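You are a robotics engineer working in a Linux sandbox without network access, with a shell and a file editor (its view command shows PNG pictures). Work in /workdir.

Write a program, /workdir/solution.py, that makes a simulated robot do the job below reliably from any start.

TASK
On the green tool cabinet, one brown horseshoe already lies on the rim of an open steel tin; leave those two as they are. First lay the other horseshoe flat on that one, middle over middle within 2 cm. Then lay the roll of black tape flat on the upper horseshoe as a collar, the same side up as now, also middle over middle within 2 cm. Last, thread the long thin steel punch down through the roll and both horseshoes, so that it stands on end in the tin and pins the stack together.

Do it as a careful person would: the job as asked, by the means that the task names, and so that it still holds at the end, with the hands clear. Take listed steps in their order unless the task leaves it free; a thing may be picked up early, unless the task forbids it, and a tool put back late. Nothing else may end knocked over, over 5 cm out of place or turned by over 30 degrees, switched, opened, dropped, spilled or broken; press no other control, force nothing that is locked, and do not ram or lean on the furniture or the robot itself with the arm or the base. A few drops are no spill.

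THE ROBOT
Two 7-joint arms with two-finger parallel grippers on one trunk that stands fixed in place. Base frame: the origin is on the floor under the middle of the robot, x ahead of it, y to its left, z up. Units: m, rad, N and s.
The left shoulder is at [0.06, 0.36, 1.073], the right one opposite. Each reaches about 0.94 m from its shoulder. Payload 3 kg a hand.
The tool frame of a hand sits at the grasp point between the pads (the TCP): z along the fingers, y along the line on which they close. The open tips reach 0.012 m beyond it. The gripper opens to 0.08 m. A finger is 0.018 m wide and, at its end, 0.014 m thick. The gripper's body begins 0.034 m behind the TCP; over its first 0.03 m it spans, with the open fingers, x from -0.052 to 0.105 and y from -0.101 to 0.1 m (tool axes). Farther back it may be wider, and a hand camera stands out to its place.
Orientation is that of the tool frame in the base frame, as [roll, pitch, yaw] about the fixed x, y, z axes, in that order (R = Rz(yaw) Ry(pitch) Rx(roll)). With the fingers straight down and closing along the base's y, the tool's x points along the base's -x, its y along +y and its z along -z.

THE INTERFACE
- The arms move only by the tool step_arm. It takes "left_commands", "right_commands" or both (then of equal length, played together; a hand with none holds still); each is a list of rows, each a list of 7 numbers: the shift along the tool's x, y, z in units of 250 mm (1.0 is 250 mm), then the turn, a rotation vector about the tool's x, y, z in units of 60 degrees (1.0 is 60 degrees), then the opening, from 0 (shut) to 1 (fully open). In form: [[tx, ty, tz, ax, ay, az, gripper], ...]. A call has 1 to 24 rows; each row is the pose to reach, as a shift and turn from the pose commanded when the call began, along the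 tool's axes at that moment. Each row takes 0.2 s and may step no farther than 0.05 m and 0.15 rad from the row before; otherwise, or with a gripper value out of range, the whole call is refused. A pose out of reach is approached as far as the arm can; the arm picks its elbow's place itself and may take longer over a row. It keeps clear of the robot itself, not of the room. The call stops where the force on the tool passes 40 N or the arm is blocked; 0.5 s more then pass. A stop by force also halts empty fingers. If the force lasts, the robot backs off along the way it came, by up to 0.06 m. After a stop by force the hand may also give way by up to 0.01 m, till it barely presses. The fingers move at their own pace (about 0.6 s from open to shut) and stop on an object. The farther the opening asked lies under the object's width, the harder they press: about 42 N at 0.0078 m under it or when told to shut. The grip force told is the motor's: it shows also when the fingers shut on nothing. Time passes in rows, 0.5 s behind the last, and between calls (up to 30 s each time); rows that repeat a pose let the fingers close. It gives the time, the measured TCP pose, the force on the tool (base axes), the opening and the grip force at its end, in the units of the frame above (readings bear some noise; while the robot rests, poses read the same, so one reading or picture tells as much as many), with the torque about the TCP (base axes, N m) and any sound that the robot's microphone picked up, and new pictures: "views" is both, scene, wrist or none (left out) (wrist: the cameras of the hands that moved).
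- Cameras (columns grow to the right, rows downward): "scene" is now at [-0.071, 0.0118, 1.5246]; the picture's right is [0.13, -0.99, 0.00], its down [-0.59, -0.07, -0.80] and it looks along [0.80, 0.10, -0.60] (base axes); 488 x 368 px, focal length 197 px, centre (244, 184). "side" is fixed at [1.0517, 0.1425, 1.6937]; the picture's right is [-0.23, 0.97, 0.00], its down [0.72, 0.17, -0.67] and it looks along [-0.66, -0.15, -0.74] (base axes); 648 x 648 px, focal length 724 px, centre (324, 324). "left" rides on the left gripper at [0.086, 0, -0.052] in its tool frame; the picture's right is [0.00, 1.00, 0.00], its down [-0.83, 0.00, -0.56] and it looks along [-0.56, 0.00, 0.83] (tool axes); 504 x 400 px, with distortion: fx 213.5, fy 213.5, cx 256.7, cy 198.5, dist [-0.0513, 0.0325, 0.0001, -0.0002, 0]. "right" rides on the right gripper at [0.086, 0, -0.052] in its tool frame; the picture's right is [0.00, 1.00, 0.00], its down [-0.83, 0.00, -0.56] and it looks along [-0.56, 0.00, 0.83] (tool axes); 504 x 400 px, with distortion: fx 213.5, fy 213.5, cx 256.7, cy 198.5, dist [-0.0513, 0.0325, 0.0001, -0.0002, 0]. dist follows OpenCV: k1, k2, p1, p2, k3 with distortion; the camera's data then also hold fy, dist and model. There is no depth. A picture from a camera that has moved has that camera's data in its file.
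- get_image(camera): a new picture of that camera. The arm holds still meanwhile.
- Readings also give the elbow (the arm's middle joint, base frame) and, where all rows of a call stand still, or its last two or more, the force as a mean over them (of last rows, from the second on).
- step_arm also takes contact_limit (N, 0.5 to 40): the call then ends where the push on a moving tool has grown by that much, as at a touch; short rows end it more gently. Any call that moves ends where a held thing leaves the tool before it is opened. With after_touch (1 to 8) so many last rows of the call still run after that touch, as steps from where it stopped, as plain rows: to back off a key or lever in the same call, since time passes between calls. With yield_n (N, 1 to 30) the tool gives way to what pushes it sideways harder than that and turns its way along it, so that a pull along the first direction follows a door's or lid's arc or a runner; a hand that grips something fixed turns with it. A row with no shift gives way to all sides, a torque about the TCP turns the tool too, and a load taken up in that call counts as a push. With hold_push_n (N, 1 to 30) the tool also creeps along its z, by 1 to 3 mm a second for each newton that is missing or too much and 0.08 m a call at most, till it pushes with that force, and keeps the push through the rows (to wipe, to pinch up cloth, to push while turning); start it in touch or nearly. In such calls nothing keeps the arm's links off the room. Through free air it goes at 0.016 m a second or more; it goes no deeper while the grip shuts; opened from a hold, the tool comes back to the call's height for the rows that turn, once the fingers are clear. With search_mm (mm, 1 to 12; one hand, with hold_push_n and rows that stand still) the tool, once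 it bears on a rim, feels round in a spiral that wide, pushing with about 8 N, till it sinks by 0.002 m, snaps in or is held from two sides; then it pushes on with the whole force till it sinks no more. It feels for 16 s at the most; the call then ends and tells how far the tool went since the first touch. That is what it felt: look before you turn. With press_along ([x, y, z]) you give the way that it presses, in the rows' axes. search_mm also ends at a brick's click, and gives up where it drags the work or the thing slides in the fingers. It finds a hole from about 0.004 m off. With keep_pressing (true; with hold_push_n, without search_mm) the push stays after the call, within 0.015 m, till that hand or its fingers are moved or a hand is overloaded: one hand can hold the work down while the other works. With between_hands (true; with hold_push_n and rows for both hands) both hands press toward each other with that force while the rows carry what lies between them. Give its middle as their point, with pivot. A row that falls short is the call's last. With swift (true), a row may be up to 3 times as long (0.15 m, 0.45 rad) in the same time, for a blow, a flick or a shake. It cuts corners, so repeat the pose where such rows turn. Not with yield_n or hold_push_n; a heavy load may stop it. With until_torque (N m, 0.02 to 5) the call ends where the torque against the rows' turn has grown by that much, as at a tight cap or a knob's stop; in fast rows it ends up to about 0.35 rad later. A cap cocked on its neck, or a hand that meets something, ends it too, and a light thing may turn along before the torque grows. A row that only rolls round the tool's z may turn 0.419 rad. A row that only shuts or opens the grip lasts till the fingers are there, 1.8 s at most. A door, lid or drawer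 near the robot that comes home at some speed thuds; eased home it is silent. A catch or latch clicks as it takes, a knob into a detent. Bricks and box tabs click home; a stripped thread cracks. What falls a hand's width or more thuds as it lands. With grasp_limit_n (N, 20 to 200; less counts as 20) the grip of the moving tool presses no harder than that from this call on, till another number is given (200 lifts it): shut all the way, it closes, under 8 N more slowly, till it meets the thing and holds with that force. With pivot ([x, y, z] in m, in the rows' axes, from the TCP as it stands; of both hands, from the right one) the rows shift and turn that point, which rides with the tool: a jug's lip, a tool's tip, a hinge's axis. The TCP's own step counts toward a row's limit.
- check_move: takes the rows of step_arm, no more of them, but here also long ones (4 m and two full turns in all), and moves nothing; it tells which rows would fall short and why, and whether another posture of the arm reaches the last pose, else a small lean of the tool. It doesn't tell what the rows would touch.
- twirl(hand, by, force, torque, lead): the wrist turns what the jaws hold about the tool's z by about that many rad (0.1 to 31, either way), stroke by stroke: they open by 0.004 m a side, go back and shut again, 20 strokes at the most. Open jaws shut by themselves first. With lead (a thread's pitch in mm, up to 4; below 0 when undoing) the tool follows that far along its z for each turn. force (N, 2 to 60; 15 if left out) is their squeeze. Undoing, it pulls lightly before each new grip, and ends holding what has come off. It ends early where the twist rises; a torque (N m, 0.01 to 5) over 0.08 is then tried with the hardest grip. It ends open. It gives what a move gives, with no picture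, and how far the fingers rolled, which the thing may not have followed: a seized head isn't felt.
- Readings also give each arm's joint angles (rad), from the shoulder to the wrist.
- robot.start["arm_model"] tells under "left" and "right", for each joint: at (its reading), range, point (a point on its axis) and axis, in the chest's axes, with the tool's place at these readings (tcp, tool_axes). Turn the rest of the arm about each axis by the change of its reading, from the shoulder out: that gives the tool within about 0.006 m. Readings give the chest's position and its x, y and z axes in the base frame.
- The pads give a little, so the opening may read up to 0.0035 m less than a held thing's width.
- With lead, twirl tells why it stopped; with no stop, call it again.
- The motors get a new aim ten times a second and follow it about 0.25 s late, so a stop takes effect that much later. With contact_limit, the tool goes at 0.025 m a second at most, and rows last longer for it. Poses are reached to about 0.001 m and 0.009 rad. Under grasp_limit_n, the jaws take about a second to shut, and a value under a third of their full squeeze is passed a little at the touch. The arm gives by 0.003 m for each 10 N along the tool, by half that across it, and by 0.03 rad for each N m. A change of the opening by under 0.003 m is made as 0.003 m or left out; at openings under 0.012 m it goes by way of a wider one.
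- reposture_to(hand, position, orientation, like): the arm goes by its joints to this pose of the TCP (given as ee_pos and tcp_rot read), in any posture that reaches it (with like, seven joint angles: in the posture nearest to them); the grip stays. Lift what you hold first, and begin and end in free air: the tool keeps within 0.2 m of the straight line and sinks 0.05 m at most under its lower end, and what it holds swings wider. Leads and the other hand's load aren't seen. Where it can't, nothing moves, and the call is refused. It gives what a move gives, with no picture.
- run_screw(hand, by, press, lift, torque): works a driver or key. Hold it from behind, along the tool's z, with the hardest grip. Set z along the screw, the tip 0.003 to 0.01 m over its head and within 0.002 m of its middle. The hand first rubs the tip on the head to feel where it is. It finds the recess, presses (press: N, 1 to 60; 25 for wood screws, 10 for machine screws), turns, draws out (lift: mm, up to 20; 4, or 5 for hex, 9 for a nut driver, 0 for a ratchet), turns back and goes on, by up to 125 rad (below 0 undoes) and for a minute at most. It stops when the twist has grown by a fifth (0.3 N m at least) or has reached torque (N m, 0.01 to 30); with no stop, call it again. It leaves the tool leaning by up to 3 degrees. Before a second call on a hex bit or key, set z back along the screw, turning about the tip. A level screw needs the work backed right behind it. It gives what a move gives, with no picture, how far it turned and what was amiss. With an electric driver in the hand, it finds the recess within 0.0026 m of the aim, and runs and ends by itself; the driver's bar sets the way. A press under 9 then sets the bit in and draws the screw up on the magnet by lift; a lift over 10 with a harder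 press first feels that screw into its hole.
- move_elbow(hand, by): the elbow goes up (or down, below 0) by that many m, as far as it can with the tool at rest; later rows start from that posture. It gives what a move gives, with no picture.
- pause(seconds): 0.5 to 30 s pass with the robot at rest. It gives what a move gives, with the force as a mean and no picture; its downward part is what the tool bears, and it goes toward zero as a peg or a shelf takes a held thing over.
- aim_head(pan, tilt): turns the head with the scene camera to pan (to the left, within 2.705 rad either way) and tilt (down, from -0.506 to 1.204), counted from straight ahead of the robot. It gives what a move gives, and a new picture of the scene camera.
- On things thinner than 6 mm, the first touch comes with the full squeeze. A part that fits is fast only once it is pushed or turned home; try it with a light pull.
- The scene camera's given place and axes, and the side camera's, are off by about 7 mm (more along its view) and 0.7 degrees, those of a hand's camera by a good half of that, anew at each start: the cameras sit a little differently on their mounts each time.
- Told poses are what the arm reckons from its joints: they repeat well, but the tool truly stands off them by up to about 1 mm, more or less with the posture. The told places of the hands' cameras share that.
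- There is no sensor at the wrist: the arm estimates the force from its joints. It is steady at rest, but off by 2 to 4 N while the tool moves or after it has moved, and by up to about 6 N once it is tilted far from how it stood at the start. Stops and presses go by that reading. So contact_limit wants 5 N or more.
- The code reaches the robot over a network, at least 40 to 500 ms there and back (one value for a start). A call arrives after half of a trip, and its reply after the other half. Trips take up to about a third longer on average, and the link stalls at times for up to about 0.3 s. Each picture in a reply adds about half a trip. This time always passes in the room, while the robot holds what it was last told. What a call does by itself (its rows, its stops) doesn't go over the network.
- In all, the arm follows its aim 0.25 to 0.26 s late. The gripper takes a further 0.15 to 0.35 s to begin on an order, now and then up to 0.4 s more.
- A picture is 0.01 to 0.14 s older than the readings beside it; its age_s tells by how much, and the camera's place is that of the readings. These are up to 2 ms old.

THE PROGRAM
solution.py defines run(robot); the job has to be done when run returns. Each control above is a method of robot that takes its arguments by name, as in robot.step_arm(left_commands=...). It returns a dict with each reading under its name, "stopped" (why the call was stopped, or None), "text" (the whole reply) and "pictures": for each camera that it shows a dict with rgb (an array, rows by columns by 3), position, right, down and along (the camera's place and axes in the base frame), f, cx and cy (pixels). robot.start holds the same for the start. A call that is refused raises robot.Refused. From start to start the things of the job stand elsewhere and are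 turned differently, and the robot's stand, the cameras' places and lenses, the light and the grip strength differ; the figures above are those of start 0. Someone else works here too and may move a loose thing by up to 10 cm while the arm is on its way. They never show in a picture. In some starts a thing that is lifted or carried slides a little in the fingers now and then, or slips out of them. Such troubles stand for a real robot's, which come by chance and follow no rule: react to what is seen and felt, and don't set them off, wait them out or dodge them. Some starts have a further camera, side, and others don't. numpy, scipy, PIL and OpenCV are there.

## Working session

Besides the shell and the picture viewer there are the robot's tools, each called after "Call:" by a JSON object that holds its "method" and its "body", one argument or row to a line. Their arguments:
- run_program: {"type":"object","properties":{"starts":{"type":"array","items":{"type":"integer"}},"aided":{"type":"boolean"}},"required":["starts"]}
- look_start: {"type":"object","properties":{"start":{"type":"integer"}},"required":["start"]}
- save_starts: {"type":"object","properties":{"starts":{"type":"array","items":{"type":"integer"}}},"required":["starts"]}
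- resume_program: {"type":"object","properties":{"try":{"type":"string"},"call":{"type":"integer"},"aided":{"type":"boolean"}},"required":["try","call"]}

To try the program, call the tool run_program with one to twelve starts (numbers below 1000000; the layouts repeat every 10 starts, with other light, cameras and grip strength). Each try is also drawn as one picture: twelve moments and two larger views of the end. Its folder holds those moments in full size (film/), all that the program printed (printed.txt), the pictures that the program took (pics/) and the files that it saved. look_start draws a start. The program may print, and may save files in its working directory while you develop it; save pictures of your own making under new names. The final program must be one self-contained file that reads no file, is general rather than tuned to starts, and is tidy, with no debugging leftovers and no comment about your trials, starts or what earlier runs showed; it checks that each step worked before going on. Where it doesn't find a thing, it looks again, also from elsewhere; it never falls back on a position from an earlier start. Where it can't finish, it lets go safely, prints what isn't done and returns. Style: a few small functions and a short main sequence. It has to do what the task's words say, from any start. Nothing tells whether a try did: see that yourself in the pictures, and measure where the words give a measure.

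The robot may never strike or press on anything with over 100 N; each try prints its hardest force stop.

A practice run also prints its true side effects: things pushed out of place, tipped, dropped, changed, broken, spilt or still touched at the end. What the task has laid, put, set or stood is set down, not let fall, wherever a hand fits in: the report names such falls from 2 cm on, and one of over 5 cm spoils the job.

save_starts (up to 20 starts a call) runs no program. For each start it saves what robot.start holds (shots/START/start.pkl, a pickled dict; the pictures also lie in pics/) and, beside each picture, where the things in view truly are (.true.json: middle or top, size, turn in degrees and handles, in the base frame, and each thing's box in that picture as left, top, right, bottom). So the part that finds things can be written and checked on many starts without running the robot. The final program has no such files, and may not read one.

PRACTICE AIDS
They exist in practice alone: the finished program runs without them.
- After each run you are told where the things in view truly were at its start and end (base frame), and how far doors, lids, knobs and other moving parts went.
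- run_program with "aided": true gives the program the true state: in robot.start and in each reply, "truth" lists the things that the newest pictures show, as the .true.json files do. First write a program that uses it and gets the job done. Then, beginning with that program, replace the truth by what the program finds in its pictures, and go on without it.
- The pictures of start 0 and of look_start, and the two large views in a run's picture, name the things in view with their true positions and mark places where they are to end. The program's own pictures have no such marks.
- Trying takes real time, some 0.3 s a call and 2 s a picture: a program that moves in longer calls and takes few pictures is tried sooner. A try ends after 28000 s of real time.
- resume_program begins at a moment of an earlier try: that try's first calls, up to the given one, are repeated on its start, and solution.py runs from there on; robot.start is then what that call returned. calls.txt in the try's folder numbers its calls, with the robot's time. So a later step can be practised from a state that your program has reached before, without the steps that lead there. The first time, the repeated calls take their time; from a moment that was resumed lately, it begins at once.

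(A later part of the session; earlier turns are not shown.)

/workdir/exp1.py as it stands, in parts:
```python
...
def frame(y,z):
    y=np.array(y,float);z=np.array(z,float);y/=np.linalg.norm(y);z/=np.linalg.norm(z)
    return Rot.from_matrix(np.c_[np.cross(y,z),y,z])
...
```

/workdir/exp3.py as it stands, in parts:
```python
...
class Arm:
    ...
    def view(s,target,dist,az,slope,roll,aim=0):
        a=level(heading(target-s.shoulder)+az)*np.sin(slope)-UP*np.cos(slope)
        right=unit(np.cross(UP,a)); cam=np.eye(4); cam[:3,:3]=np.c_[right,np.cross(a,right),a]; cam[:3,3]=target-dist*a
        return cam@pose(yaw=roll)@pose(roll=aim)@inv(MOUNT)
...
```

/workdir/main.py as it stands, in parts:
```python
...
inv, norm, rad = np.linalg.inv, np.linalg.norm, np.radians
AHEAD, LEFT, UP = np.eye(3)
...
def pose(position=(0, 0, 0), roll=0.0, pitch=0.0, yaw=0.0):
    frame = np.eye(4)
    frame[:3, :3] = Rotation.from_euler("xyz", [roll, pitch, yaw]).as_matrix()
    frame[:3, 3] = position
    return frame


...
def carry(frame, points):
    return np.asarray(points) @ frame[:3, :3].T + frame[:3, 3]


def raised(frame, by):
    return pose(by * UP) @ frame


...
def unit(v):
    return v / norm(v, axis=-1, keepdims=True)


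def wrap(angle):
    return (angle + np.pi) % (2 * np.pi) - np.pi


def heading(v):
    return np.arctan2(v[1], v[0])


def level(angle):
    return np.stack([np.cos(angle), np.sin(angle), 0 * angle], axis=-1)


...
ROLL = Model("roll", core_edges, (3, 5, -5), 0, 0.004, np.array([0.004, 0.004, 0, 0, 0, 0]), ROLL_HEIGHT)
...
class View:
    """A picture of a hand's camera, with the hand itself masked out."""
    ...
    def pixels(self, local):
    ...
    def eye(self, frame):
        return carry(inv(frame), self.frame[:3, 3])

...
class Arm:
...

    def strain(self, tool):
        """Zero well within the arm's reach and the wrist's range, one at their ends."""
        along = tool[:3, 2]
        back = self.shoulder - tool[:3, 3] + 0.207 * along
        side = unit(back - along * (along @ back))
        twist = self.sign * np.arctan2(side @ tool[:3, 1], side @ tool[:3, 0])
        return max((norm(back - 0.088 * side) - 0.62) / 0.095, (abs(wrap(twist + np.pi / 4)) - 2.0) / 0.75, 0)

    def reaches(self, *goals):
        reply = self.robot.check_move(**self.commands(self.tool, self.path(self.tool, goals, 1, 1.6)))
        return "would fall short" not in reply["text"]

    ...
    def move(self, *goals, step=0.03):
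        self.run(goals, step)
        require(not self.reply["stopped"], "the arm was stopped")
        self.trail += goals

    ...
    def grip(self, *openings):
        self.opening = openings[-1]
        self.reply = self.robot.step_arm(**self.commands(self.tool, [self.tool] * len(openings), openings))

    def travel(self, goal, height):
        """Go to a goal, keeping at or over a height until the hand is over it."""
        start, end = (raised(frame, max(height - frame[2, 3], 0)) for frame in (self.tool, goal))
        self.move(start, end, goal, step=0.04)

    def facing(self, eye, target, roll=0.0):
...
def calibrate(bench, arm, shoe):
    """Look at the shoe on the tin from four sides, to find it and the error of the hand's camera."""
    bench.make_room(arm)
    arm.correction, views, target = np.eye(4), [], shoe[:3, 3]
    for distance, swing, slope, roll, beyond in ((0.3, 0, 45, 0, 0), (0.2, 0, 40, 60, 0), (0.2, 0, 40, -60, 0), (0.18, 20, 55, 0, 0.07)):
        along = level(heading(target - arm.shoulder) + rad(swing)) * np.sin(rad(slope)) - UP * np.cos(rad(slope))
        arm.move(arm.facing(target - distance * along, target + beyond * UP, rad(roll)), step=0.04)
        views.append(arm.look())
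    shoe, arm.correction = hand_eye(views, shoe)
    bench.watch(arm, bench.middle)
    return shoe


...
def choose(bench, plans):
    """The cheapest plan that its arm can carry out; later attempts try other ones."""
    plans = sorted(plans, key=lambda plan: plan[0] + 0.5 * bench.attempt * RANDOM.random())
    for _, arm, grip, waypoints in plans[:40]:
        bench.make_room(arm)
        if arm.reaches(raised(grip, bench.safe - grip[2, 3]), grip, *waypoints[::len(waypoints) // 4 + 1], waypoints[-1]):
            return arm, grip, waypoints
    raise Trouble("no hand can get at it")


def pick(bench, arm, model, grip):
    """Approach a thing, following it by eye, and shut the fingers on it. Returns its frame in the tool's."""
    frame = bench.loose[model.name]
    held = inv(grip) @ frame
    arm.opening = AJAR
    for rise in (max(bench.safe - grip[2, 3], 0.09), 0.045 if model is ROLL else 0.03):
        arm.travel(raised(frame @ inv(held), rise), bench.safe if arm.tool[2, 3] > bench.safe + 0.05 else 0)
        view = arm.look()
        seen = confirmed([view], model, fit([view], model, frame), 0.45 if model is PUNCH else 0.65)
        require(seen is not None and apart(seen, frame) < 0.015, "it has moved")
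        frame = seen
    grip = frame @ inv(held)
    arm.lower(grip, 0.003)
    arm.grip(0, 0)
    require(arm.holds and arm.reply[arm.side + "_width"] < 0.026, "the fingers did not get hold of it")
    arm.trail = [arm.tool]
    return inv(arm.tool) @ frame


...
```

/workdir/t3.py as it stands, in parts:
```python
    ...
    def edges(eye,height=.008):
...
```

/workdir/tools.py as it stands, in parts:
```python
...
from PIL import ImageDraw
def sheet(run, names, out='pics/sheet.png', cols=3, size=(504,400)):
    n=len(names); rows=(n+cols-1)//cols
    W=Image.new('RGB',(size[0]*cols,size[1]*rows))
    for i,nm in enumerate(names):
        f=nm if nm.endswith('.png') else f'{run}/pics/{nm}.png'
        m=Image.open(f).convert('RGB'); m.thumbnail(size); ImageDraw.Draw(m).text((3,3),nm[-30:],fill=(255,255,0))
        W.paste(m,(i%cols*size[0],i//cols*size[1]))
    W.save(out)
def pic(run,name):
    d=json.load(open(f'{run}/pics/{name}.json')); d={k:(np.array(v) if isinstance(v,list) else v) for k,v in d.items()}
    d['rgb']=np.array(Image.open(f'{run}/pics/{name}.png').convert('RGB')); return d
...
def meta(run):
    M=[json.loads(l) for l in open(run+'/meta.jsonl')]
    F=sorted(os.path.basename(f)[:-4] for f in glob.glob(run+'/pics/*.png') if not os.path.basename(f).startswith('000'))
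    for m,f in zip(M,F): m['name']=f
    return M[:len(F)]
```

```bash
cd /workdir && cat > tm.py <<'E'
from tools import *
import importlib, main
from main import *
np.set_printoptions(precision=4,suppress=True,linewidth=170)
def vec(F): return np.r_[F[:3,3]*1000,np.degrees(Rotation.from_matrix(F[:3,:3]).as_euler('xyz'))].round(1)
def things(m,name): return sorted([t for t in m['truth'] if t['name']==name],key=lambda t:t['centre'][2])
def shoe_frame(t): return pose(np.array(t['centre'])+.004*UP,yaw=rad(t['yaw']+90))@pose([-.0065,0,0])
def mview(r,m): return View(pic(r,m['name']),np.array(m['cal'][m['side']]) if m['cal'] else np.eye(4),np.array(m['tools'][m['side']]),m['width'])
def draw(view,model=None,frame=None,scale=2,col=(0,255,0),im=None,txt=''):
    if im is None:
        im=view.lens['rgb'].copy(); im[view.hidden>0,2]//=2
        im=cv2.resize(im,None,fx=scale,fy=scale,interpolation=cv2.INTER_CUBIC)
    if model:
        P,_=model.edges(view.eye(frame)); u,v=view.pixels(carry(inv(view.frame)@frame,P))
        for a,b in zip(u,v):
            if abs(a)<2000 and abs(b)<2000: cv2.circle(im,(int((a+.5)*scale),int((b+.5)*scale)),1,col,-1)
    cv2.putText(im,txt,(3,14),0,.45,(255,255,0)); return im
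def crop(view,im,point,half=80,scale=2,txt=''):
    u,v=view.pixels(carry(inv(view.frame),np.array(point))); u=int(u*scale); v=int(v*scale); h=half*scale
    im=cv2.copyMakeBorder(im,4*h,4*h,4*h,4*h,0); u=int(np.clip(u,-2*h,im.shape[1]-6*h)); v=int(np.clip(v,-2*h,im.shape[0]-6*h))
    im=im[v+3*h:v+5*h,u+3*h:u+5*h].copy(); cv2.putText(im,txt,(3,14),0,.45,(255,255,0)); return im
def grid(ims,cols,out='pics/sheet.png'):
    h,w=ims[0].shape[:2]; W=np.zeros((h*((len(ims)+cols-1)//cols),w*cols,3),np.uint8)
    for i,m in enumerate(ims): W[i//cols*h:i//cols*h+h,i%cols*w:i%cols*w+w]=m
    Image.fromarray(W).save(out)
def show(r,ns,cols=3,scale=1):
    M={m['n']:m for m in meta(r)}
    grid([draw(mview(r,M[n]),scale=scale,txt='%d %s'%(n,M[n]['tag'][5:40])) for n in ns],cols)
E
python -c "
from tm import *
show('runs/007_start20',[87,89,103,106,114,116])"
```

```text
(no output)
```

View /workdir/pics/sheet.png

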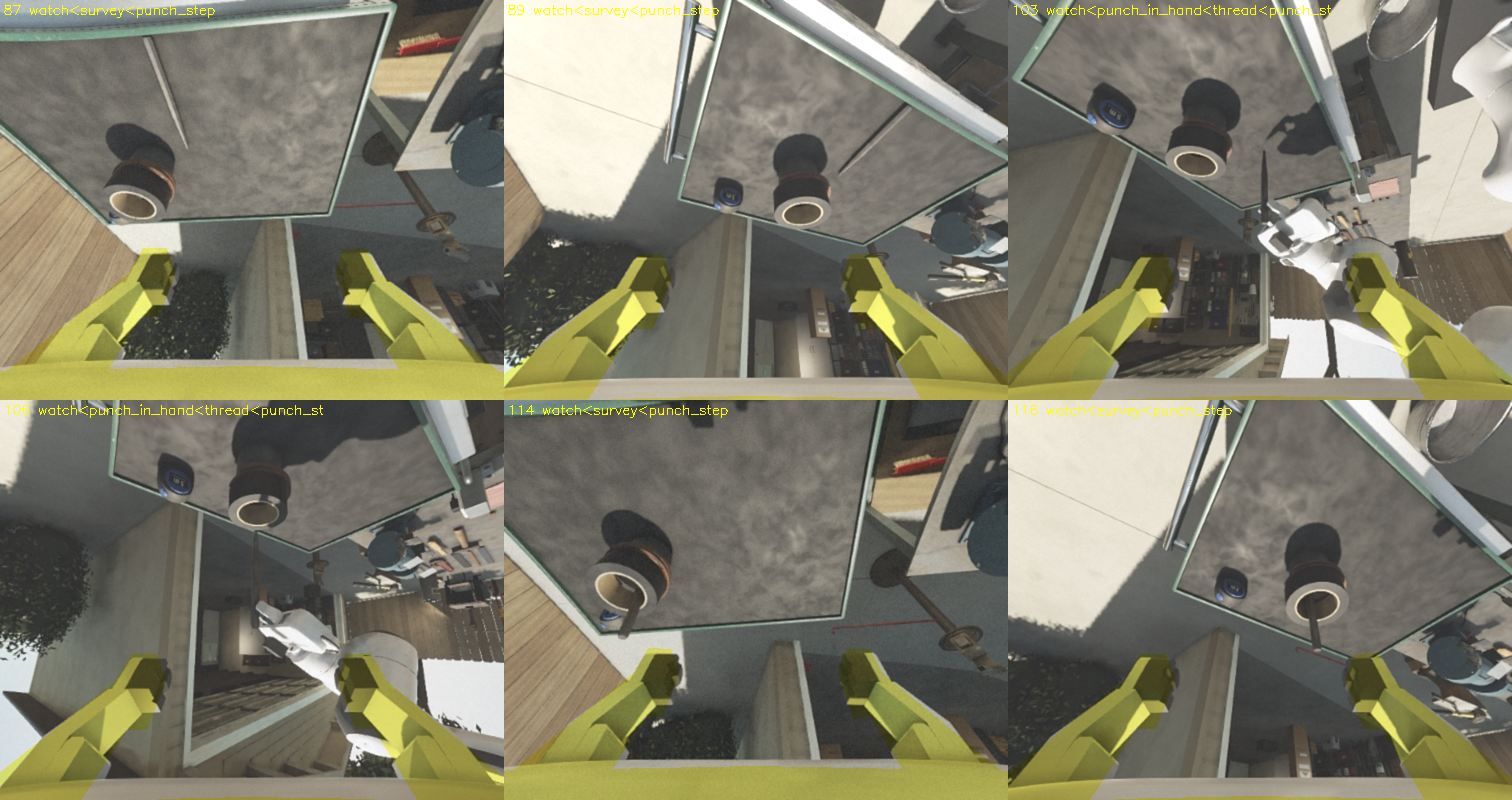

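```bash
cd /workdir && python - <<'E'
s=open('main.py').read()
def rep(a,b):
    global s
    assert s.count(a)==1,(s.count(a),a)
    s=s.replace(a,b)
rep('''    def strain(self, tool):
        """Zero well within the arm's reach and the wrist's range, one at their ends."""
        along = tool[:3, 2]
        back = self.shoulder - tool[:3, 3] + 0.207 * along
        side = unit(back - along * (along @ back))
        twist = self.sign * np.arctan2(side @ tool[:3, 1], side @ tool[:3, 0])
        return max((norm(back - 0.088 * side) - 0.62) / 0.095, (abs(wrap(twist + np.pi / 4)) - 2.0) / 0.75, 0)
''','''    def strains(self, tool):
        """For the arm's reach and for the wrist's range: zero well within it, one at its end."""
        along = tool[:3, 2]
        back = self.shoulder - tool[:3, 3] + 0.207 * along
        side = unit(back - along * (along @ back))
        twist = self.sign * np.arctan2(side @ tool[:3, 1], side @ tool[:3, 0])
        return (norm(back - 0.088 * side) - 0.62) / 0.095, (abs(wrap(twist + np.pi / 4)) - 2.0) / 0.75

    def strain(self, tool):
        return max(*self.strains(tool), 0)

    def lifted(self, tool, height):
        """A frame of the tool raised to a height, and drawn toward the shoulder as far as the reach demands."""
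        tool = raised(tool, max(height - tool[2, 3], 0))
        for _ in range(50):
            if self.strains(tool)[0] > 0.85:
                tool = pose(0.004 * level(heading(self.shoulder - tool[:3, 3]))) @ tool
        return tool
''')
rep('''        start, end = (raised(frame, max(height - frame[2, 3], 0)) for frame in (self.tool, goal))
        self.move(start, end, goal, step=0.04)
''','''        self.move(*(self.lifted(frame, height) for frame in (self.tool, goal) if frame[2, 3] < height), goal, step=0.04)
''')
rep("((0.3, 0, 45, 0, 0), (0.2, 0, 40, 60, 0), (0.2, 0, 40, -60, 0), (0.18, 20, 55, 0, 0.07))","((0.3, 0, 45, 0, 0), (0.2, 0, 45, 60, 0), (0.18, 20, 55, 0, 0.07), (0.2, 0, 45, -60, 0))")
rep("arm.reaches(raised(grip, bench.safe - grip[2, 3]), grip,","arm.reaches(arm.lifted(grip, bench.safe), grip,")
rep('''    for rise in (max(bench.safe - grip[2, 3], 0.09), 0.045 if model is ROLL else 0.03):
        arm.travel(raised(frame @ inv(held), rise), bench.safe if arm.tool[2, 3] > bench.safe + 0.05 else 0)
''','''    for rise, height in ((0.1, bench.safe), (0.045 if model is ROLL else 0.03, 0)):
        arm.travel(raised(frame @ inv(held), rise), height)
''')
open('main.py','w').write(s)
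E
cat main.py debug.py > solution.py
```

```text
(no output)
```

Call:
{"method": "run_program", "body": {
  "starts": [21,22,23,24,25,26,27,28,29],
  "aided": true
}}

```text
start 21: the program ran to its end; ended at 257 s after 148 calls; force stops 0; side effects: none; picture: runs/008_start21/film.png
truly, at the start (base frame, m): horseshoe middle [0.644, -0.228, 0.964], turned -70.0 degrees; horseshoe middle [0.735, 0.019, 1.024], turned 114.0 degrees; duct tape middle [0.79, 0.171, 0.984], turned -71.0 degrees; hot punch middle [0.555, 0.03, 0.968], turned -90.0 degrees; offcut tin middle [0.742, 0.022, 0.99], turned 114.0 degrees
truly, at the end (base frame, m): horseshoe middle [0.736, 0.018, 1.032], turned 102.0 degrees; horseshoe middle [0.735, 0.019, 1.024], turned 114.0 degrees; duct tape middle [0.744, 0.018, 1.06], turned -81.0 degrees; hot punch middle [0.729, 0.008, 1.053], turned -21.0 degrees; offcut tin middle [0.742, 0.022, 0.99], turned 114.0 degrees; tape measure middle [0.819, -0.19, 0.993], turned -90.0 degrees
truly, parts that move: top tool cabinet drawer slides from 0 (shut) to 375 (open) mm: 0 at the start, 0 to 0 on the way, 0 at the end; second tool cabinet drawer slides from 0 (shut) to 375 (open) mm: 0 at the start, 0 to 0 on the way, 0 at the end; third tool cabinet drawer slides from 0 (shut) to 375 (open) mm: 0 at the start, 0 to 0 on the way, 0 at the end; fourth tool cabinet drawer slides from 0 (shut) to 375 (open) mm: 0 at the start, 0 to 0 on the way, 0 at the end
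Not done: thread the punch (no hand can get at it).

start 22: the program ran to its end; ended at 263 s after 146 calls; force stops 0; side effects: none; picture: runs/008_start22/film.png
truly, at the start (base frame, m): horseshoe middle [0.479, -0.176, 0.964], turned 43.0 degrees; horseshoe middle [0.634, -0.043, 1.024], turned -96.0 degrees; duct tape middle [0.642, 0.285, 0.984], turned -124.0 degrees; hot punch middle [0.505, 0.08, 0.968], turned -90.0 degrees; offcut tin middle [0.626, -0.042, 0.99], turned -96.0 degrees; top tool cabinet drawer middle [0.531, 0.08, 0.872], slid to 0.0 (shut 0.0, open 0.375); tape measure middle [0.769, -0.14, 0.993], turned -90.0 degrees
truly, at the end (base frame, m): horseshoe middle [0.635, -0.044, 1.032], turned -86.0 degrees; horseshoe middle [0.634, -0.043, 1.024], turned -95.0 degrees; duct tape middle [0.627, -0.042, 1.06], turned -130.0 degrees; hot punch middle [0.651, -0.03, 1.059], turned -44.0 degrees; offcut tin middle [0.626, -0.042, 0.99], turned -95.0 degrees; tape measure middle [0.769, -0.14, 0.993], turned -90.0 degrees; top tool cabinet drawer middle [0.531, 0.08, 0.872], slid to 0.0 (shut 0.0, open 0.375)
truly, parts that move: top tool cabinet drawer slides from 0 (shut) to 375 (open) mm: 0 at the start, 0 to 0 on the way, 0 at the end; second tool cabinet drawer slides from 0 (shut) to 375 (open) mm: 0 at the start, 0 to 0 on the way, 0 at the end; third tool cabinet drawer slides from 0 (shut) to 375 (open) mm: 0 at the start, 0 to 0 on the way, 0 at the end; fourth tool cabinet drawer slides from 0 (shut) to 375 (open) mm: 0 at the start, 0 to 0 on the way, 0 at the end
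Done: the horseshoes and the roll are stacked, and the punch stands in the tin.

start 23: the program ran to its end; ended at 146 s after 90 calls; force stops 0; side effects: none; picture: runs/008_start23/film.png
truly, at the start (base frame, m): horseshoe middle [0.709, -0.171, 0.964], turned -15.0 degrees; horseshoe middle [0.734, 0.016, 1.024], turned 70.0 degrees; duct tape middle [0.812, 0.204, 0.984], turned 168.0 degrees; hot punch middle [0.555, 0.03, 0.968], turned -90.0 degrees; offcut tin middle [0.741, 0.013, 0.99], turned 70.0 degrees; tape measure middle [0.819, -0.19, 0.993], turned -90.0 degrees
truly, at the end (base frame, m): horseshoe middle [0.734, 0.015, 1.032], turned 79.0 degrees; horseshoe middle [0.734, 0.016, 1.024], turned 70.0 degrees; duct tape middle [0.812, 0.204, 0.984], turned 168.0 degrees; hot punch middle [0.555, 0.03, 0.968], turned -90.0 degrees; offcut tin middle [0.741, 0.013, 0.99], turned 70.0 degrees; tape measure middle [0.819, -0.19, 0.993], turned -90.0 degrees
truly, parts that move: top tool cabinet drawer slides from 0 (shut) to 375 (open) mm: 0 at the start, 0 to 0 on the way, 0 at the end; second tool cabinet drawer slides from 0 (shut) to 375 (open) mm: 0 at the start, 0 to 0 on the way, 0 at the end; third tool cabinet drawer slides from 0 (shut) to 375 (open) mm: 0 at the start, 0 to 0 on the way, 0 at the end; fourth tool cabinet drawer slides from 0 (shut) to 375 (open) mm: 0 at the start, 0 to 0 on the way, 0 at the end
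Not done: lay the roll, thread the punch (it is not to be seen).

start 24: the program ran to its end; ended at 222 s after 115 calls; force stops 0; side effects: none; picture: runs/008_start24/film.png
truly, at the start (base frame, m): horseshoe middle [0.467, -0.159, 0.964], turned 106.0 degrees; horseshoe middle [0.687, 0.044, 1.024], turned -86.0 degrees; duct tape middle [0.479, 0.335, 0.984], turned 49.0 degrees; hot punch middle [0.505, 0.08, 0.968], turned -90.0 degrees; offcut tin middle [0.679, 0.044, 0.99], turned -86.0 degrees; tape measure middle [0.769, -0.14, 0.993], turned -90.0 degrees
truly, at the end (base frame, m): horseshoe middle [0.689, 0.032, 1.032], turned -143.0 degrees; horseshoe middle [0.687, 0.044, 1.024], turned -86.0 degrees; duct tape middle [0.681, 0.041, 1.06], turned 2.0 degrees; hot punch middle [0.705, 0.056, 1.059], turned -35.0 degrees; offcut tin middle [0.679, 0.044, 0.99], turned -86.0 degrees; tape measure middle [0.769, -0.14, 0.993], turned -90.0 degrees
truly, parts that move: top tool cabinet drawer slides from 0 (shut) to 375 (open) mm: 0 at the start, 0 to 0 on the way, 0 at the end; second tool cabinet drawer slides from 0 (shut) to 375 (open) mm: 0 at the start, 0 to 0 on the way, 0 at the end; third tool cabinet drawer slides from 0 (shut) to 375 (open) mm: 0 at the start, 0 to 0 on the way, 0 at the end; fourth tool cabinet drawer slides from 0 (shut) to 375 (open) mm: 0 at the start, 0 to 0 on the way, 0 at the end
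Done: the horseshoes and the roll are stacked, and the punch stands in the tin.

start 25: the program ran to its end; ended at 343 s after 204 calls; force stops 0; side effects: none; picture: runs/008_start25/film.png
truly, at the start (base frame, m): horseshoe middle [0.705, -0.229, 0.964], turned -8.0 degrees; horseshoe middle [0.744, -0.012, 1.024], turned 172.0 degrees; duct tape middle [0.78, 0.151, 0.984], turned 28.0 degrees; hot punch middle [0.555, -0.02, 0.968], turned -90.0 degrees; offcut tin middle [0.745, -0.004, 0.99], turned 172.0 degrees; tape measure middle [0.819, -0.24, 0.993], turned -90.0 degrees; top tool cabinet drawer middle [0.581, -0.02, 0.872], slid to 0.0 (shut 0.0, open 0.375)
truly, at the end (base frame, m): horseshoe middle [0.738, -0.024, 1.032], turned 106.0 degrees; horseshoe middle [0.743, -0.01, 1.024], turned 166.0 degrees; duct tape middle [0.741, -0.006, 1.06], turned 1.0 degrees; hot punch middle [0.765, -0.02, 1.059], turned 88.0 degrees; offcut tin middle [0.746, -0.003, 0.99], turned 168.0 degrees; tape measure middle [0.819, -0.24, 0.993], turned -90.0 degrees
truly, parts that move: top tool cabinet drawer slides from 0 (shut) to 375 (open) mm: 0 at the start, 0 to 0 on the way, 0 at the end; second tool cabinet drawer slides from 0 (shut) to 375 (open) mm: 0 at the start, 0 to 0 on the way, 0 at the end; third tool cabinet drawer slides from 0 (shut) to 375 (open) mm: 0 at the start, 0 to 0 on the way, 0 at the end; fourth tool cabinet drawer slides from 0 (shut) to 375 (open) mm: 0 at the start, 0 to 0 on the way, 0 at the end
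Not done: thread the punch (the roll is not to be seen).

start 26: the program ran to its end; ended at 226 s after 139 calls; force stops 0; side effects: none; picture: runs/008_start26/film.png
truly, at the start (base frame, m): horseshoe middle [0.621, -0.152, 0.964], turned 123.0 degrees; horseshoe middle [0.701, 0.151, 1.024], turned -80.0 degrees; duct tape middle [0.476, 0.326, 0.984], turned -32.0 degrees; hot punch middle [0.505, 0.08, 0.968], turned -90.0 degrees; offcut tin middle [0.693, 0.15, 0.99], turned -80.0 degrees; tape measure middle [0.769, -0.14, 0.993], turned -90.0 degrees; top tool cabinet drawer middle [0.531, 0.08, 0.872], slid to 0.0 (shut 0.0, open 0.375)
truly, at the end (base frame, m): horseshoe middle [0.699, 0.146, 1.032], turned -119.0 degrees; horseshoe middle [0.701, 0.151, 1.024], turned -80.0 degrees; duct tape middle [0.695, 0.15, 1.06], turned -32.0 degrees; hot punch middle [0.714, 0.172, 1.059], turned -26.0 degrees; offcut tin middle [0.693, 0.15, 0.99], turned -80.0 degrees; tape measure middle [0.769, -0.14, 0.993], turned -90.0 degrees
truly, parts that move: top tool cabinet drawer slides from 0 (shut) to 375 (open) mm: 0 at the start, 0 to 0 on the way, 0 at the end; second tool cabinet drawer slides from 0 (shut) to 375 (open) mm: 0 at the start, 0 to 0 on the way, 0 at the end; third tool cabinet drawer slides from 0 (shut) to 375 (open) mm: 0 at the start, 0 to 0 on the way, 0 at the end; fourth tool cabinet drawer slides from 0 (shut) to 375 (open) mm: 0 at the start, 0 to 0 on the way, 0 at the end
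Not done: thread the punch (the roll is not to be seen).

start 27: the program ran to its end; ended at 226 s after 143 calls; force stops 0; side effects: none; picture: runs/008_start27/film.png
truly, at the start (base frame, m): horseshoe middle [0.62, -0.192, 0.964], turned 103.0 degrees; horseshoe middle [0.733, 0.092, 1.024], turned 141.0 degrees; duct tape middle [0.62, 0.345, 0.984], turned 77.0 degrees; hot punch middle [0.555, 0.08, 0.968], turned -90.0 degrees; offcut tin middle [0.738, 0.098, 0.99], turned 141.0 degrees; tape measure middle [0.819, -0.14, 0.993], turned -90.0 degrees
truly, at the end (base frame, m): horseshoe middle [0.73, 0.094, 1.032], turned 120.0 degrees; horseshoe middle [0.733, 0.092, 1.024], turned 141.0 degrees; duct tape middle [0.736, 0.096, 1.06], turned 70.0 degrees; hot punch middle [0.757, 0.112, 1.058], turned -26.0 degrees; offcut tin middle [0.738, 0.098, 0.99], turned 141.0 degrees; grinding wheel middle [0.75, 0.9, 0.91], turned to 0.0 degrees (shut 0.0, open 360.0); bench grinder plug middle [0.487, 0.75, 0.84], turned 90.0 degrees; bench grinder cord middle [0.577, 0.793, 0.769]
truly, parts that move: top tool cabinet drawer slides from 0 (shut) to 375 (open) mm: 0 at the start, 0 to 0 on the way, 0 at the end; second tool cabinet drawer slides from 0 (shut) to 375 (open) mm: 0 at the start, 0 to 0 on the way, 0 at the end; third tool cabinet drawer slides from 0 (shut) to 375 (open) mm: 0 at the start, 0 to 0 on the way, 0 at the end; fourth tool cabinet drawer slides from 0 (shut) to 375 (open) mm: 0 at the start, 0 to 0 on the way, 0 at the end; grinding wheel turns from 0 (shut) to 360 (open) degrees: 0 at the start, 0 to 0 on the way, 0 at the end
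Not done: thread the punch (it has moved).

start 28: the program ran to its end; ended at 205 s after 123 calls; force stops 0; side effects: none; picture: runs/008_start28/film.png
truly, at the start (base frame, m): horseshoe middle [0.645, -0.127, 0.964], turned 161.0 degrees; horseshoe middle [0.679, 0.018, 1.024], turned 149.0 degrees; duct tape middle [0.697, 0.218, 0.984], turned 17.0 degrees; hot punch middle [0.505, 0.03, 0.968], turned -90.0 degrees; offcut tin middle [0.683, 0.025, 0.99], turned 149.0 degrees; top tool cabinet drawer middle [0.531, 0.03, 0.872], slid to 0.0 (shut 0.0, open 0.375)
truly, at the end (base frame, m): horseshoe middle [0.678, 0.018, 1.032], turned 137.0 degrees; horseshoe middle [0.679, 0.018, 1.024], turned 149.0 degrees; duct tape middle [0.684, 0.02, 1.06], turned 18.0 degrees; hot punch middle [0.675, 0.018, 1.047], turned 134.0 degrees; offcut tin middle [0.683, 0.025, 0.99], turned 149.0 degrees; tape measure middle [0.769, -0.19, 0.993], turned -90.0 degrees
truly, parts that move: top tool cabinet drawer slides from 0 (shut) to 375 (open) mm: 0 at the start, 0 to 0 on the way, 0 at the end; second tool cabinet drawer slides from 0 (shut) to 375 (open) mm: 0 at the start, 0 to 0 on the way, 0 at the end; third tool cabinet drawer slides from 0 (shut) to 375 (open) mm: 0 at the start, 0 to 0 on the way, 0 at the end; fourth tool cabinet drawer slides from 0 (shut) to 375 (open) mm: 0 at the start, 0 to 0 on the way, 0 at the end
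Done: the horseshoes and the roll are stacked, and the punch stands in the tin.

start 29: the program ran to its end; ended at 168 s after 77 calls; force stops 0; side effects: horseshoe doesn't lie flat; horseshoe was let fall 4 cm into its place; picture: runs/008_start29/film.png
truly, at the start (base frame, m): horseshoe middle [0.538, -0.154, 0.964], turned -46.0 degrees; horseshoe middle [0.668, 0.08, 1.024], turned -90.0 degrees; duct tape middle [0.759, 0.347, 0.984], turned 123.0 degrees; hot punch middle [0.505, 0.08, 0.968], turned -90.0 degrees; offcut tin middle [0.66, 0.08, 0.99], turned -90.0 degrees; top tool cabinet drawer middle [0.531, 0.08, 0.872], slid to 0.0 (shut 0.0, open 0.375)
truly, at the end (base frame, m): horseshoe middle [0.606, 0.012, 1.008], turned -54.0 degrees; horseshoe middle [0.666, 0.077, 1.024], turned -88.0 degrees; duct tape middle [0.759, 0.347, 0.984], turned 123.0 degrees; hot punch middle [0.505, 0.08, 0.968], turned -90.0 degrees; offcut tin middle [0.66, 0.079, 0.99], turned -89.0 degrees; tape measure middle [0.769, -0.14, 0.993], turned -90.0 degrees; top tool cabinet drawer middle [0.531, 0.08, 0.872], slid to 0.0 (shut 0.0, open 0.375)
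truly, parts that move: top tool cabinet drawer slides from 0 (shut) to 375 (open) mm: 0 at the start, 0 to 0 on the way, 0 at the end; second tool cabinet drawer slides from 0 (shut) to 375 (open) mm: 0 at the start, 0 to 0 on the way, 0 at the end; third tool cabinet drawer slides from 0 (shut) to 375 (open) mm: 0 at the start, 0 to 0 on the way, 0 at the end; fourth tool cabinet drawer slides from 0 (shut) to 375 (open) mm: 0 at the start, 0 to 0 on the way, 0 at the end
Not done: lay the horseshoe, lay the roll, thread the punch (it is not to be seen).
```

```bash
cd /workdir && cat > key.sh <<'E'
#!/bin/bash
# key.sh run [from] [to]: the key lines of a log
awk -v a=${2:-0} -v b=${3:-9999} '/^[0-9]+ /{n=$1} n>=a && n<=b' $1/log.txt | sed -E 's/ \[[-0-9., ]*\] \[[-0-9., ]*\] F \[[-0-9., ]*\]//; s/ q \[[-0-9., ]*\]//; s/ cpu [0-9.]*//; s/, 0.0, 0.0,/,/; s/STOP stopped in row ([0-9]+) \([a-z]* hand\): (.{22}).*/STOP\1 \2/; s/ +/ /g' | grep -v "survey<\|make_room\|calibrate<\| look<\|every row" | cut -c1-${W:-150}
E
chmod +x key.sh; ./key.sh runs/008_start29 33; echo ======; ./key.sh runs/008_start21 100 | head -70
```

```text
 * confirmed ('horseshoe', 'yes', [662.0, 80.7, 1027.2, -0.9], [1.0, 1.0], 0.548)
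 * confirmed ('horseshoe', 'yes', [661.2, 80.5, 1035.2, -0.2], [0.8, 0.75], 0.444)
 * confirmed ('horseshoe', 'yes', [533.1, -157.9, 967.2, 44.3], [1.0, 1.0], 0.618)
 * confirmed ('roll', 'yes', [758.5, 346.4, 1007.2, -66.6], [0.81, 0.6], 0.382)
 * confirmed ('punch', 'yes', [493.6, 81.2, 967.2, -0.1], [0.93, 0.89], 0.683)
 * choose ('left', [548.9, -107.1, 972.7, 180.0, 0.0, 166.0], [690.6, 125.5, 1040.7, 180.0, 0.0, 150.8])
39 l move<travel<pick<lay<shoe_step 86.0 w 0.044 
 * confirmed ('horseshoe', 'yes', [534.2, -158.2, 967.2, 43.7], [1.0], 0.431)
41 l move<travel<pick<lay<shoe_step 88.2 w 0.044 
 * confirmed ('horseshoe', 'yes', [533.4, -157.7, 967.2, 43.9], [0.89], 0.303)
43 l lower<pick<lay<shoe_step 91.1 w 0.044 
44 l lower<pick<lay<shoe_step 92.7 w 0.044 
45 l grip<pick<lay<shoe_step 95.1 w 0.0213 
 T horseshoe [0.54, -0.152, 0.964] -44.0 0 inhand [ -1.8 -46.1 9.4]
46 l move<lay<shoe_step 97.5 w 0.0211 
 T horseshoe [0.545, -0.153, 1.05] -41.0 3 inhand [ -6.7 -45.9 15.6]
 * ring_in_hand ([-3.9, -50.7, 13.4, -179.3, 3.4, 117.0], 'SLID from [3.2, -53.3, 6.2, 179.7, 0.1, 121.8]')
48 l move<lay<shoe_step 102.1 w 0.0 STOP13 the held thing left th
 T horseshoe [0.606, 0.012, 1.008] -54.0 43 
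 T horseshoe [0.666, 0.077, 1.024] -88.0 0 
TROUBLE it slipped out of the fingers ['shoe_step', 'lay', 'move', 'run', 'require']
49 l grip<let_go<let_go 103.9 w 0.044 
 T horseshoe [0.606, 0.012, 1.008] -54.0 44 
 T horseshoe [0.666, 0.077, 1.024] -88.0 0 
 T horseshoe [0.606, 0.012, 1.008] -54.0 44 
 T horseshoe [0.666, 0.077, 1.024] -88.0 0 
 T horseshoe [0.606, 0.012, 1.008] -54.0 44 
 T horseshoe [0.666, 0.077, 1.024] -88.0 0 
 T horseshoe [0.606, 0.012, 1.008] -54.0 44 
 T horseshoe [0.666, 0.077, 1.024] -88.0 0 
 T horseshoe [0.606, 0.012, 1.008] -54.0 44 
 T horseshoe [0.666, 0.077, 1.024] -88.0 0 
 * confirmed ('horseshoe', 'yes', [660.2, 77.7, 1027.2, 1.9], [0.94, 0.85], 0.485)
 * confirmed ('horseshoe', 'yes', [658.5, 77.3, 1035.2, -4.5], [0.78, 0.7], 0.416)
 * confirmed ('horseshoe', 'NO', [608.5, 25.9, 967.2, -86.1], [0.08, 0.6], 0.124)
 * confirmed ('roll', 'yes', [758.9, 346.6, 1007.2, -34.2], [0.79, 0.64], 0.401)
 * confirmed ('punch', 'yes', [492.3, 81.5, 967.2, -0.1], [0.9, 0.86], 0.65)
TROUBLE it is not to be seen ['shoe_step', 'lay', 'require']
 T horseshoe [0.606, 0.012, 1.008] -54.0 44 
 T horseshoe [0.666, 0.077, 1.024] -88.0 0 
 T horseshoe [0.606, 0.012, 1.008] -54.0 44 
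 T horseshoe [0.666, 0.077, 1.024] -88.0 0 
 T horseshoe [0.606, 0.012, 1.008] -54.0 44 
 T horseshoe [0.666, 0.077, 1.024] -88.0 0 
 T horseshoe [0.606, 0.012, 1.008] -54.0 44 
 T horseshoe [0.666, 0.077, 1.024] -88.0 0 
 * confirmed ('horseshoe', 'yes', [660.2, 77.7, 1027.2, 1.9], [0.94, 0.82], 0.48)
 * confirmed ('horseshoe', 'yes', [658.3, 77.3, 1035.2, -3.8], [0.76, 0.6], 0.385)
 * confirmed ('horseshoe', 'NO', [604.5, 26.2, 967.2, -90.8], [0.05, 0.55], 0.112)
 * confirmed ('roll', 'yes', [757.8, 346.6, 1007.2, -39.3], [1.0, 0.44], 0.349)
 * confirmed ('punch', 'yes', [495.6, 81.4, 967.2, -0.4], [0.93, 0.8], 0.581)
TROUBLE it is not to be seen ['shoe_step', 'lay', 'require']
 T horseshoe [0.606, 0.012, 1.008] -54.0 44 
 T horseshoe [0.666, 0.077, 1.024] -88.0 0 
 T horseshoe [0.606, 0.012, 1.008] -54.0 44 
 T horseshoe [0.666, 0.077, 1.024] -88.0 0 
 T horseshoe [0.606, 0.012, 1.008] -54.0 44 
 T horseshoe [0.666, 0.077, 1.024] -88.0 0 
 T horseshoe [0.606, 0.012, 1.008] -54.0 44 
 T horseshoe [0.666, 0.077, 1.024] -88.0 0 
 * confirmed ('horseshoe', 'yes', [659.9, 77.5, 1027.2, 1.6], [0.93, 0.85], 0.482)
 * confirmed ('horseshoe', 'NO', [658.5, 77.0, 1035.2, -5.9], [0.71, 0.66], 0.384)
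 * confirmed ('horseshoe', 'NO', [603.9, 26.7, 967.2, -88.0], [0.08, 0.52], 0.115)
 * confirmed ('roll', 'yes', [757.8, 346.8, 1007.2, 19.1], [1.0, 0.46], 0.353)
 * confirmed ('punch', 'yes', [489.7, 81.6, 967.2, -0.4], [0.88, 0.84], 0.564)
TROUBLE it is not to be seen ['shoe_step', 'lay', 'require']
 T horseshoe [0.606, 0.012, 1.008] -54.0 44 
 T horseshoe [0.666, 0.077, 1.024] -88.0 0 
 T horseshoe [0.606, 0.012, 1.008] -54.0 44 
 T horseshoe [0.666, 0.077, 1.024] -88.0 0 
 T horseshoe [0.606, 0.012, 1.008] -54.0 44 
 T horseshoe [0.666, 0.077, 1.024] -88.0 0 
 T horseshoe [0.606, 0.012, 1.008] -54.0 44 
 T horseshoe [0.666, 0.077, 1.024] -88.0 0 
 * confirmed ('horseshoe', 'yes', [660.2, 78.1, 1027.2, 2.3], [0.95, 0.85], 0.486)
 * confirmed ('horseshoe', 'NO', [659.1, 77.5, 1035.2, -3.3], [0.75, 0.62], 0.398)
 * confirmed ('horseshoe', 'NO', [609.0, 61.5, 967.2, -128.7], [0.18, 0.37], 0.1)
 * confirmed ('roll', 'yes', [757.9, 347.3, 1007.2, 77.7], [1.0, 0.09], 0.288)
 * confirmed ('punch', 'yes', [492.4, 80.9, 967.2, 0.2], [0.97, 0.76], 0.583)
TROUBLE it is not to be seen ['shoe_step', 'lay', 'require']
 T horseshoe [0.606, 0.012, 1.008] -54.0 44 
 T horseshoe [0.666, 0.077, 1.024] -88.0 0 
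 T horseshoe [0.606, 0.012, 1.008] -54.0 44 
 T horseshoe [0.666, 0.077, 1.024] -88.0 0 
 T horseshoe [0.606, 0.012, 1.008] -54.0 44 
 T horseshoe [0.666, 0.077, 1.024] -88.0 0 
 T horseshoe [0.606, 0.012, 1.008] -54.0 44 
 T horseshoe [0.666, 0.077, 1.024] -88.0 0 
 * confirmed ('horseshoe', 'yes', [660.8, 77.9, 1027.2, 2.6], [0.93, 0.82], 0.467)
 * confirmed ('horseshoe', 'NO', [659.2, 77.4, 1035.2, -1.0], [0.75, 0.68], 0.399)
 * confirmed ('horseshoe', 'NO', [609.8, 23.4, 967.2, -121.6], [0.08, 0.57], 0.116)
 * confirmed ('roll', 'NO', [758.9, 346.6, 1007.2, -3.0], [0.71, 0.72], 0.394)
 * confirmed ('punch', 'yes', [485.7, 81.8, 967.2, -0.4], [0.89, 0.92], 0.671)
TROUBLE it is not to be seen ['shoe_step', 'lay', 'require']
 T horseshoe [0.606, 0.012, 1.008] -54.0 44 
 T horseshoe [0.666, 0.077, 1.024] -88.0 0 
 T horseshoe [0.606, 0.012, 1.008] -54.0 44 
 T horseshoe [0.666, 0.077, 1.024] -88.0 0 
 T horseshoe [0.606, 0.012, 1.008] -54.0 44 
 T horseshoe [0.666, 0.077, 1.024] -88.0 0 
 T horseshoe [0.606, 0.012, 1.008] -54.0 44 
 T horseshoe [0.666, 0.077, 1.024] -88.0 0 
 * confirmed ('horseshoe', 'yes', [659.8, 77.5, 1027.2, 1.1], [0.93, 0.85], 0.486)
 * confirmed ('horseshoe', 'yes', [659.3, 77.1, 1035.2, -0.6], [0.76, 0.69], 0.413)
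 * confirmed ('horseshoe', 'NO', [606.1, 26.3, 967.2, -87.9], [0.08, 0.57], 0.122)
 * confirmed ('roll', 'yes', [758.7, 346.5, 1007.2, -50.4], [0.93, 0.7], 0.397)
 * confirmed ('punch', 'yes', [492.2, 81.4, 967.2, -0.2], [0.95, 0.9], 0.606)
TROUBLE it is not to be seen ['shoe_step', 'lay', 'require']
 T horseshoe [0.606, 0.012, 1.008] -54.0 44 
 T horseshoe [0.666, 0.077, 1.024] -88.0 0 
 T horseshoe [0.606, 0.012, 1.008] -54.0 44 
 T horseshoe [0.666, 0.077, 1.024] -88.0 0 
 T horseshoe [0.606, 0.012, 1.008] -54.0 44 
 T horseshoe [0.666, 0.077, 1.024] -88.0 0 
 T horseshoe [0.606, 0.012, 1.008] -54.0 44 
 T horseshoe [0.666, 0.077, 1.024] -88.0 0 
 * confirmed ('horseshoe', 'yes', [660.5, 77.4, 1027.2, 2.3], [0.95, 0.82], 0.451)
 * confirmed ('horseshoe', 'NO', [658.7, 77.3, 1035.2, -3.8], [0.74, 0.59], 0.36)
 * confirmed ('horseshoe', 'NO', [610.6, 59.9, 967.2, -135.5], [0.22, 0.25], 0.093)
 * confirmed ('roll', 'yes', [757.8, 346.7, 1007.2, 50.6], [1.0, 0.43], 0.354)
 * confirmed ('punch', 'yes', [494.8, 82.2, 967.2, -0.9], [0.88, 0.76], 0.5)
TROUBLE it is not to be seen ['shoe_step', 'lay', 'require']
======
 * confirmed ('roll', 'NO', [744.6, 20.0, 1084.2, 36.0], [0.67, 0.64], 0.378)
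TROUBLE the roll is not to be seen ['punch_step', 'require']
 * confirmed ('roll', 'NO', [744.5, 19.5, 1084.2, -156.1], [0.68, 0.69], 0.418)
TROUBLE the roll is not to be seen ['punch_step', 'require']
 * confirmed ('roll', 'NO', [744.6, 19.6, 1084.2, -150.1], [0.75, 0.62], 0.407)
TROUBLE the roll is not to be seen ['punch_step', 'require']
 * confirmed ('roll', 'yes', [744.6, 19.5, 1084.2, -86.4], [0.76, 0.68], 0.443)
 * confirmed ('punch', 'yes', [556.4, 29.6, 968.2, 0.1], [0.98, 0.9], 0.749)
 * choose ('left', [496.4, 29.5, 976.7, 180.0, -35.0, 0.1], [608.8, 186.5, 1143.2, 180.0, 55.0, 127.0])
116 l move<travel<pick<thread<punch_step 193.6 w 0.044 
117 l move<travel<pick<thread<punch_step 195.6 w 0.044 
 * confirmed ('punch', 'yes', [551.9, 30.3, 968.2, -0.2], [0.88], 0.683)
119 l move<travel<pick<thread<punch_step 197.2 w 0.044 
 * confirmed ('punch', 'yes', [552.0, 30.7, 968.2, -0.1], [0.91], 0.634)
121 l lower<pick<thread<punch_step 199.6 w 0.044 
122 l lower<pick<thread<punch_step 201.2 w 0.044 
123 l grip<pick<thread<punch_step 202.8 w 0.0156 
124 l move<thread<punch_step 208.3 w 0.0156 
 T hot punch [0.612, 0.108, 1.061] -79.0 22 inhand [47.6 0.3 44.2]
125 l move<thread<punch_step 211.5 w 0.0156 
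 T hot punch [0.614, 0.18, 1.079] -25.0 0 inhand [47.9 0.2 42.9]
126 r move<travel<watch<punch_in_hand<thread<punch_step 213.3 w 0.08 
 * punch_in_hand ([47.2, -1.6, 46.0, -179.5, -35.7, 0.2], 'theta 35.7', '')
128 l move<thread<punch_step 218.3 w 0.0156 
 T hot punch [0.764, 0.032, 1.206] -33.0 4 inhand [47.8 0.4 44.2]
129 r move<travel<watch<punch_in_hand<thread<punch_step 220.2 w 0.08 
 * punch_in_hand ([47.8, -2.3, 45.3, -179.0, -36.2, 0.2], 'theta 36.2', '')
131 l move<thread<punch_step 221.7 w 0.0156 
 T hot punch [0.764, 0.032, 1.204] -33.0 4 inhand [48.1 0.1 43.9]
132 l lower<thread<punch_step 228.1 w 0.0156 
 T hot punch [0.763, 0.033, 1.088] -33.0 4 inhand [48. 0.2 43.3]
133 l lower<thread<punch_step 229.4 w 0.0156 
 T hot punch [0.764, 0.033, 1.072] -33.0 4 inhand [48.1 0.4 43.9]
134 l lower<thread<punch_step 233.9 w 0.0156 STOP19 the force on the tool 
 T hot punch [0.764, 0.032, 1.059] -33.0 4 inhand [47.7 0.5 43.7]
135 l grip<thread<punch_step 238.1 w 0.0608 
 T duct tape [0.744, 0.018, 1.06] -81.0 0 
 T hot punch [0.729, 0.008, 1.053] -21.0 22 
136 l move<thread<punch_step 240.0 w 0.0608 
 * confirmed ('roll', 'NO', [743.5, 16.6, 1084.2, -74.9], [0.64, 0.75], 0.387)
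TROUBLE the roll is not to be seen ['punch_step', 'require']
 * confirmed ('roll', 'yes', [744.3, 17.4, 1084.2, -110.8], [0.81, 0.82], 0.563)
 * confirmed ('punch', 'yes', [988.4, -72.4, 968.2, -158.4], [0.16, 0.85], 0.318)
TROUBLE no hand can get at it ['punch_step', 'thread', '_new', 'choose']
 * confirmed ('roll', 'yes', [744.0, 17.3, 1084.2, -177.8], [0.78, 0.71], 0.464)
 * confirmed ('punch', 'yes', [993.6, 296.5, 968.2, 6.7], [0.78, 0.09], 0.292)
TROUBLE no hand can get at it ['punch_step', 'thread', '_new', 'choose']
```

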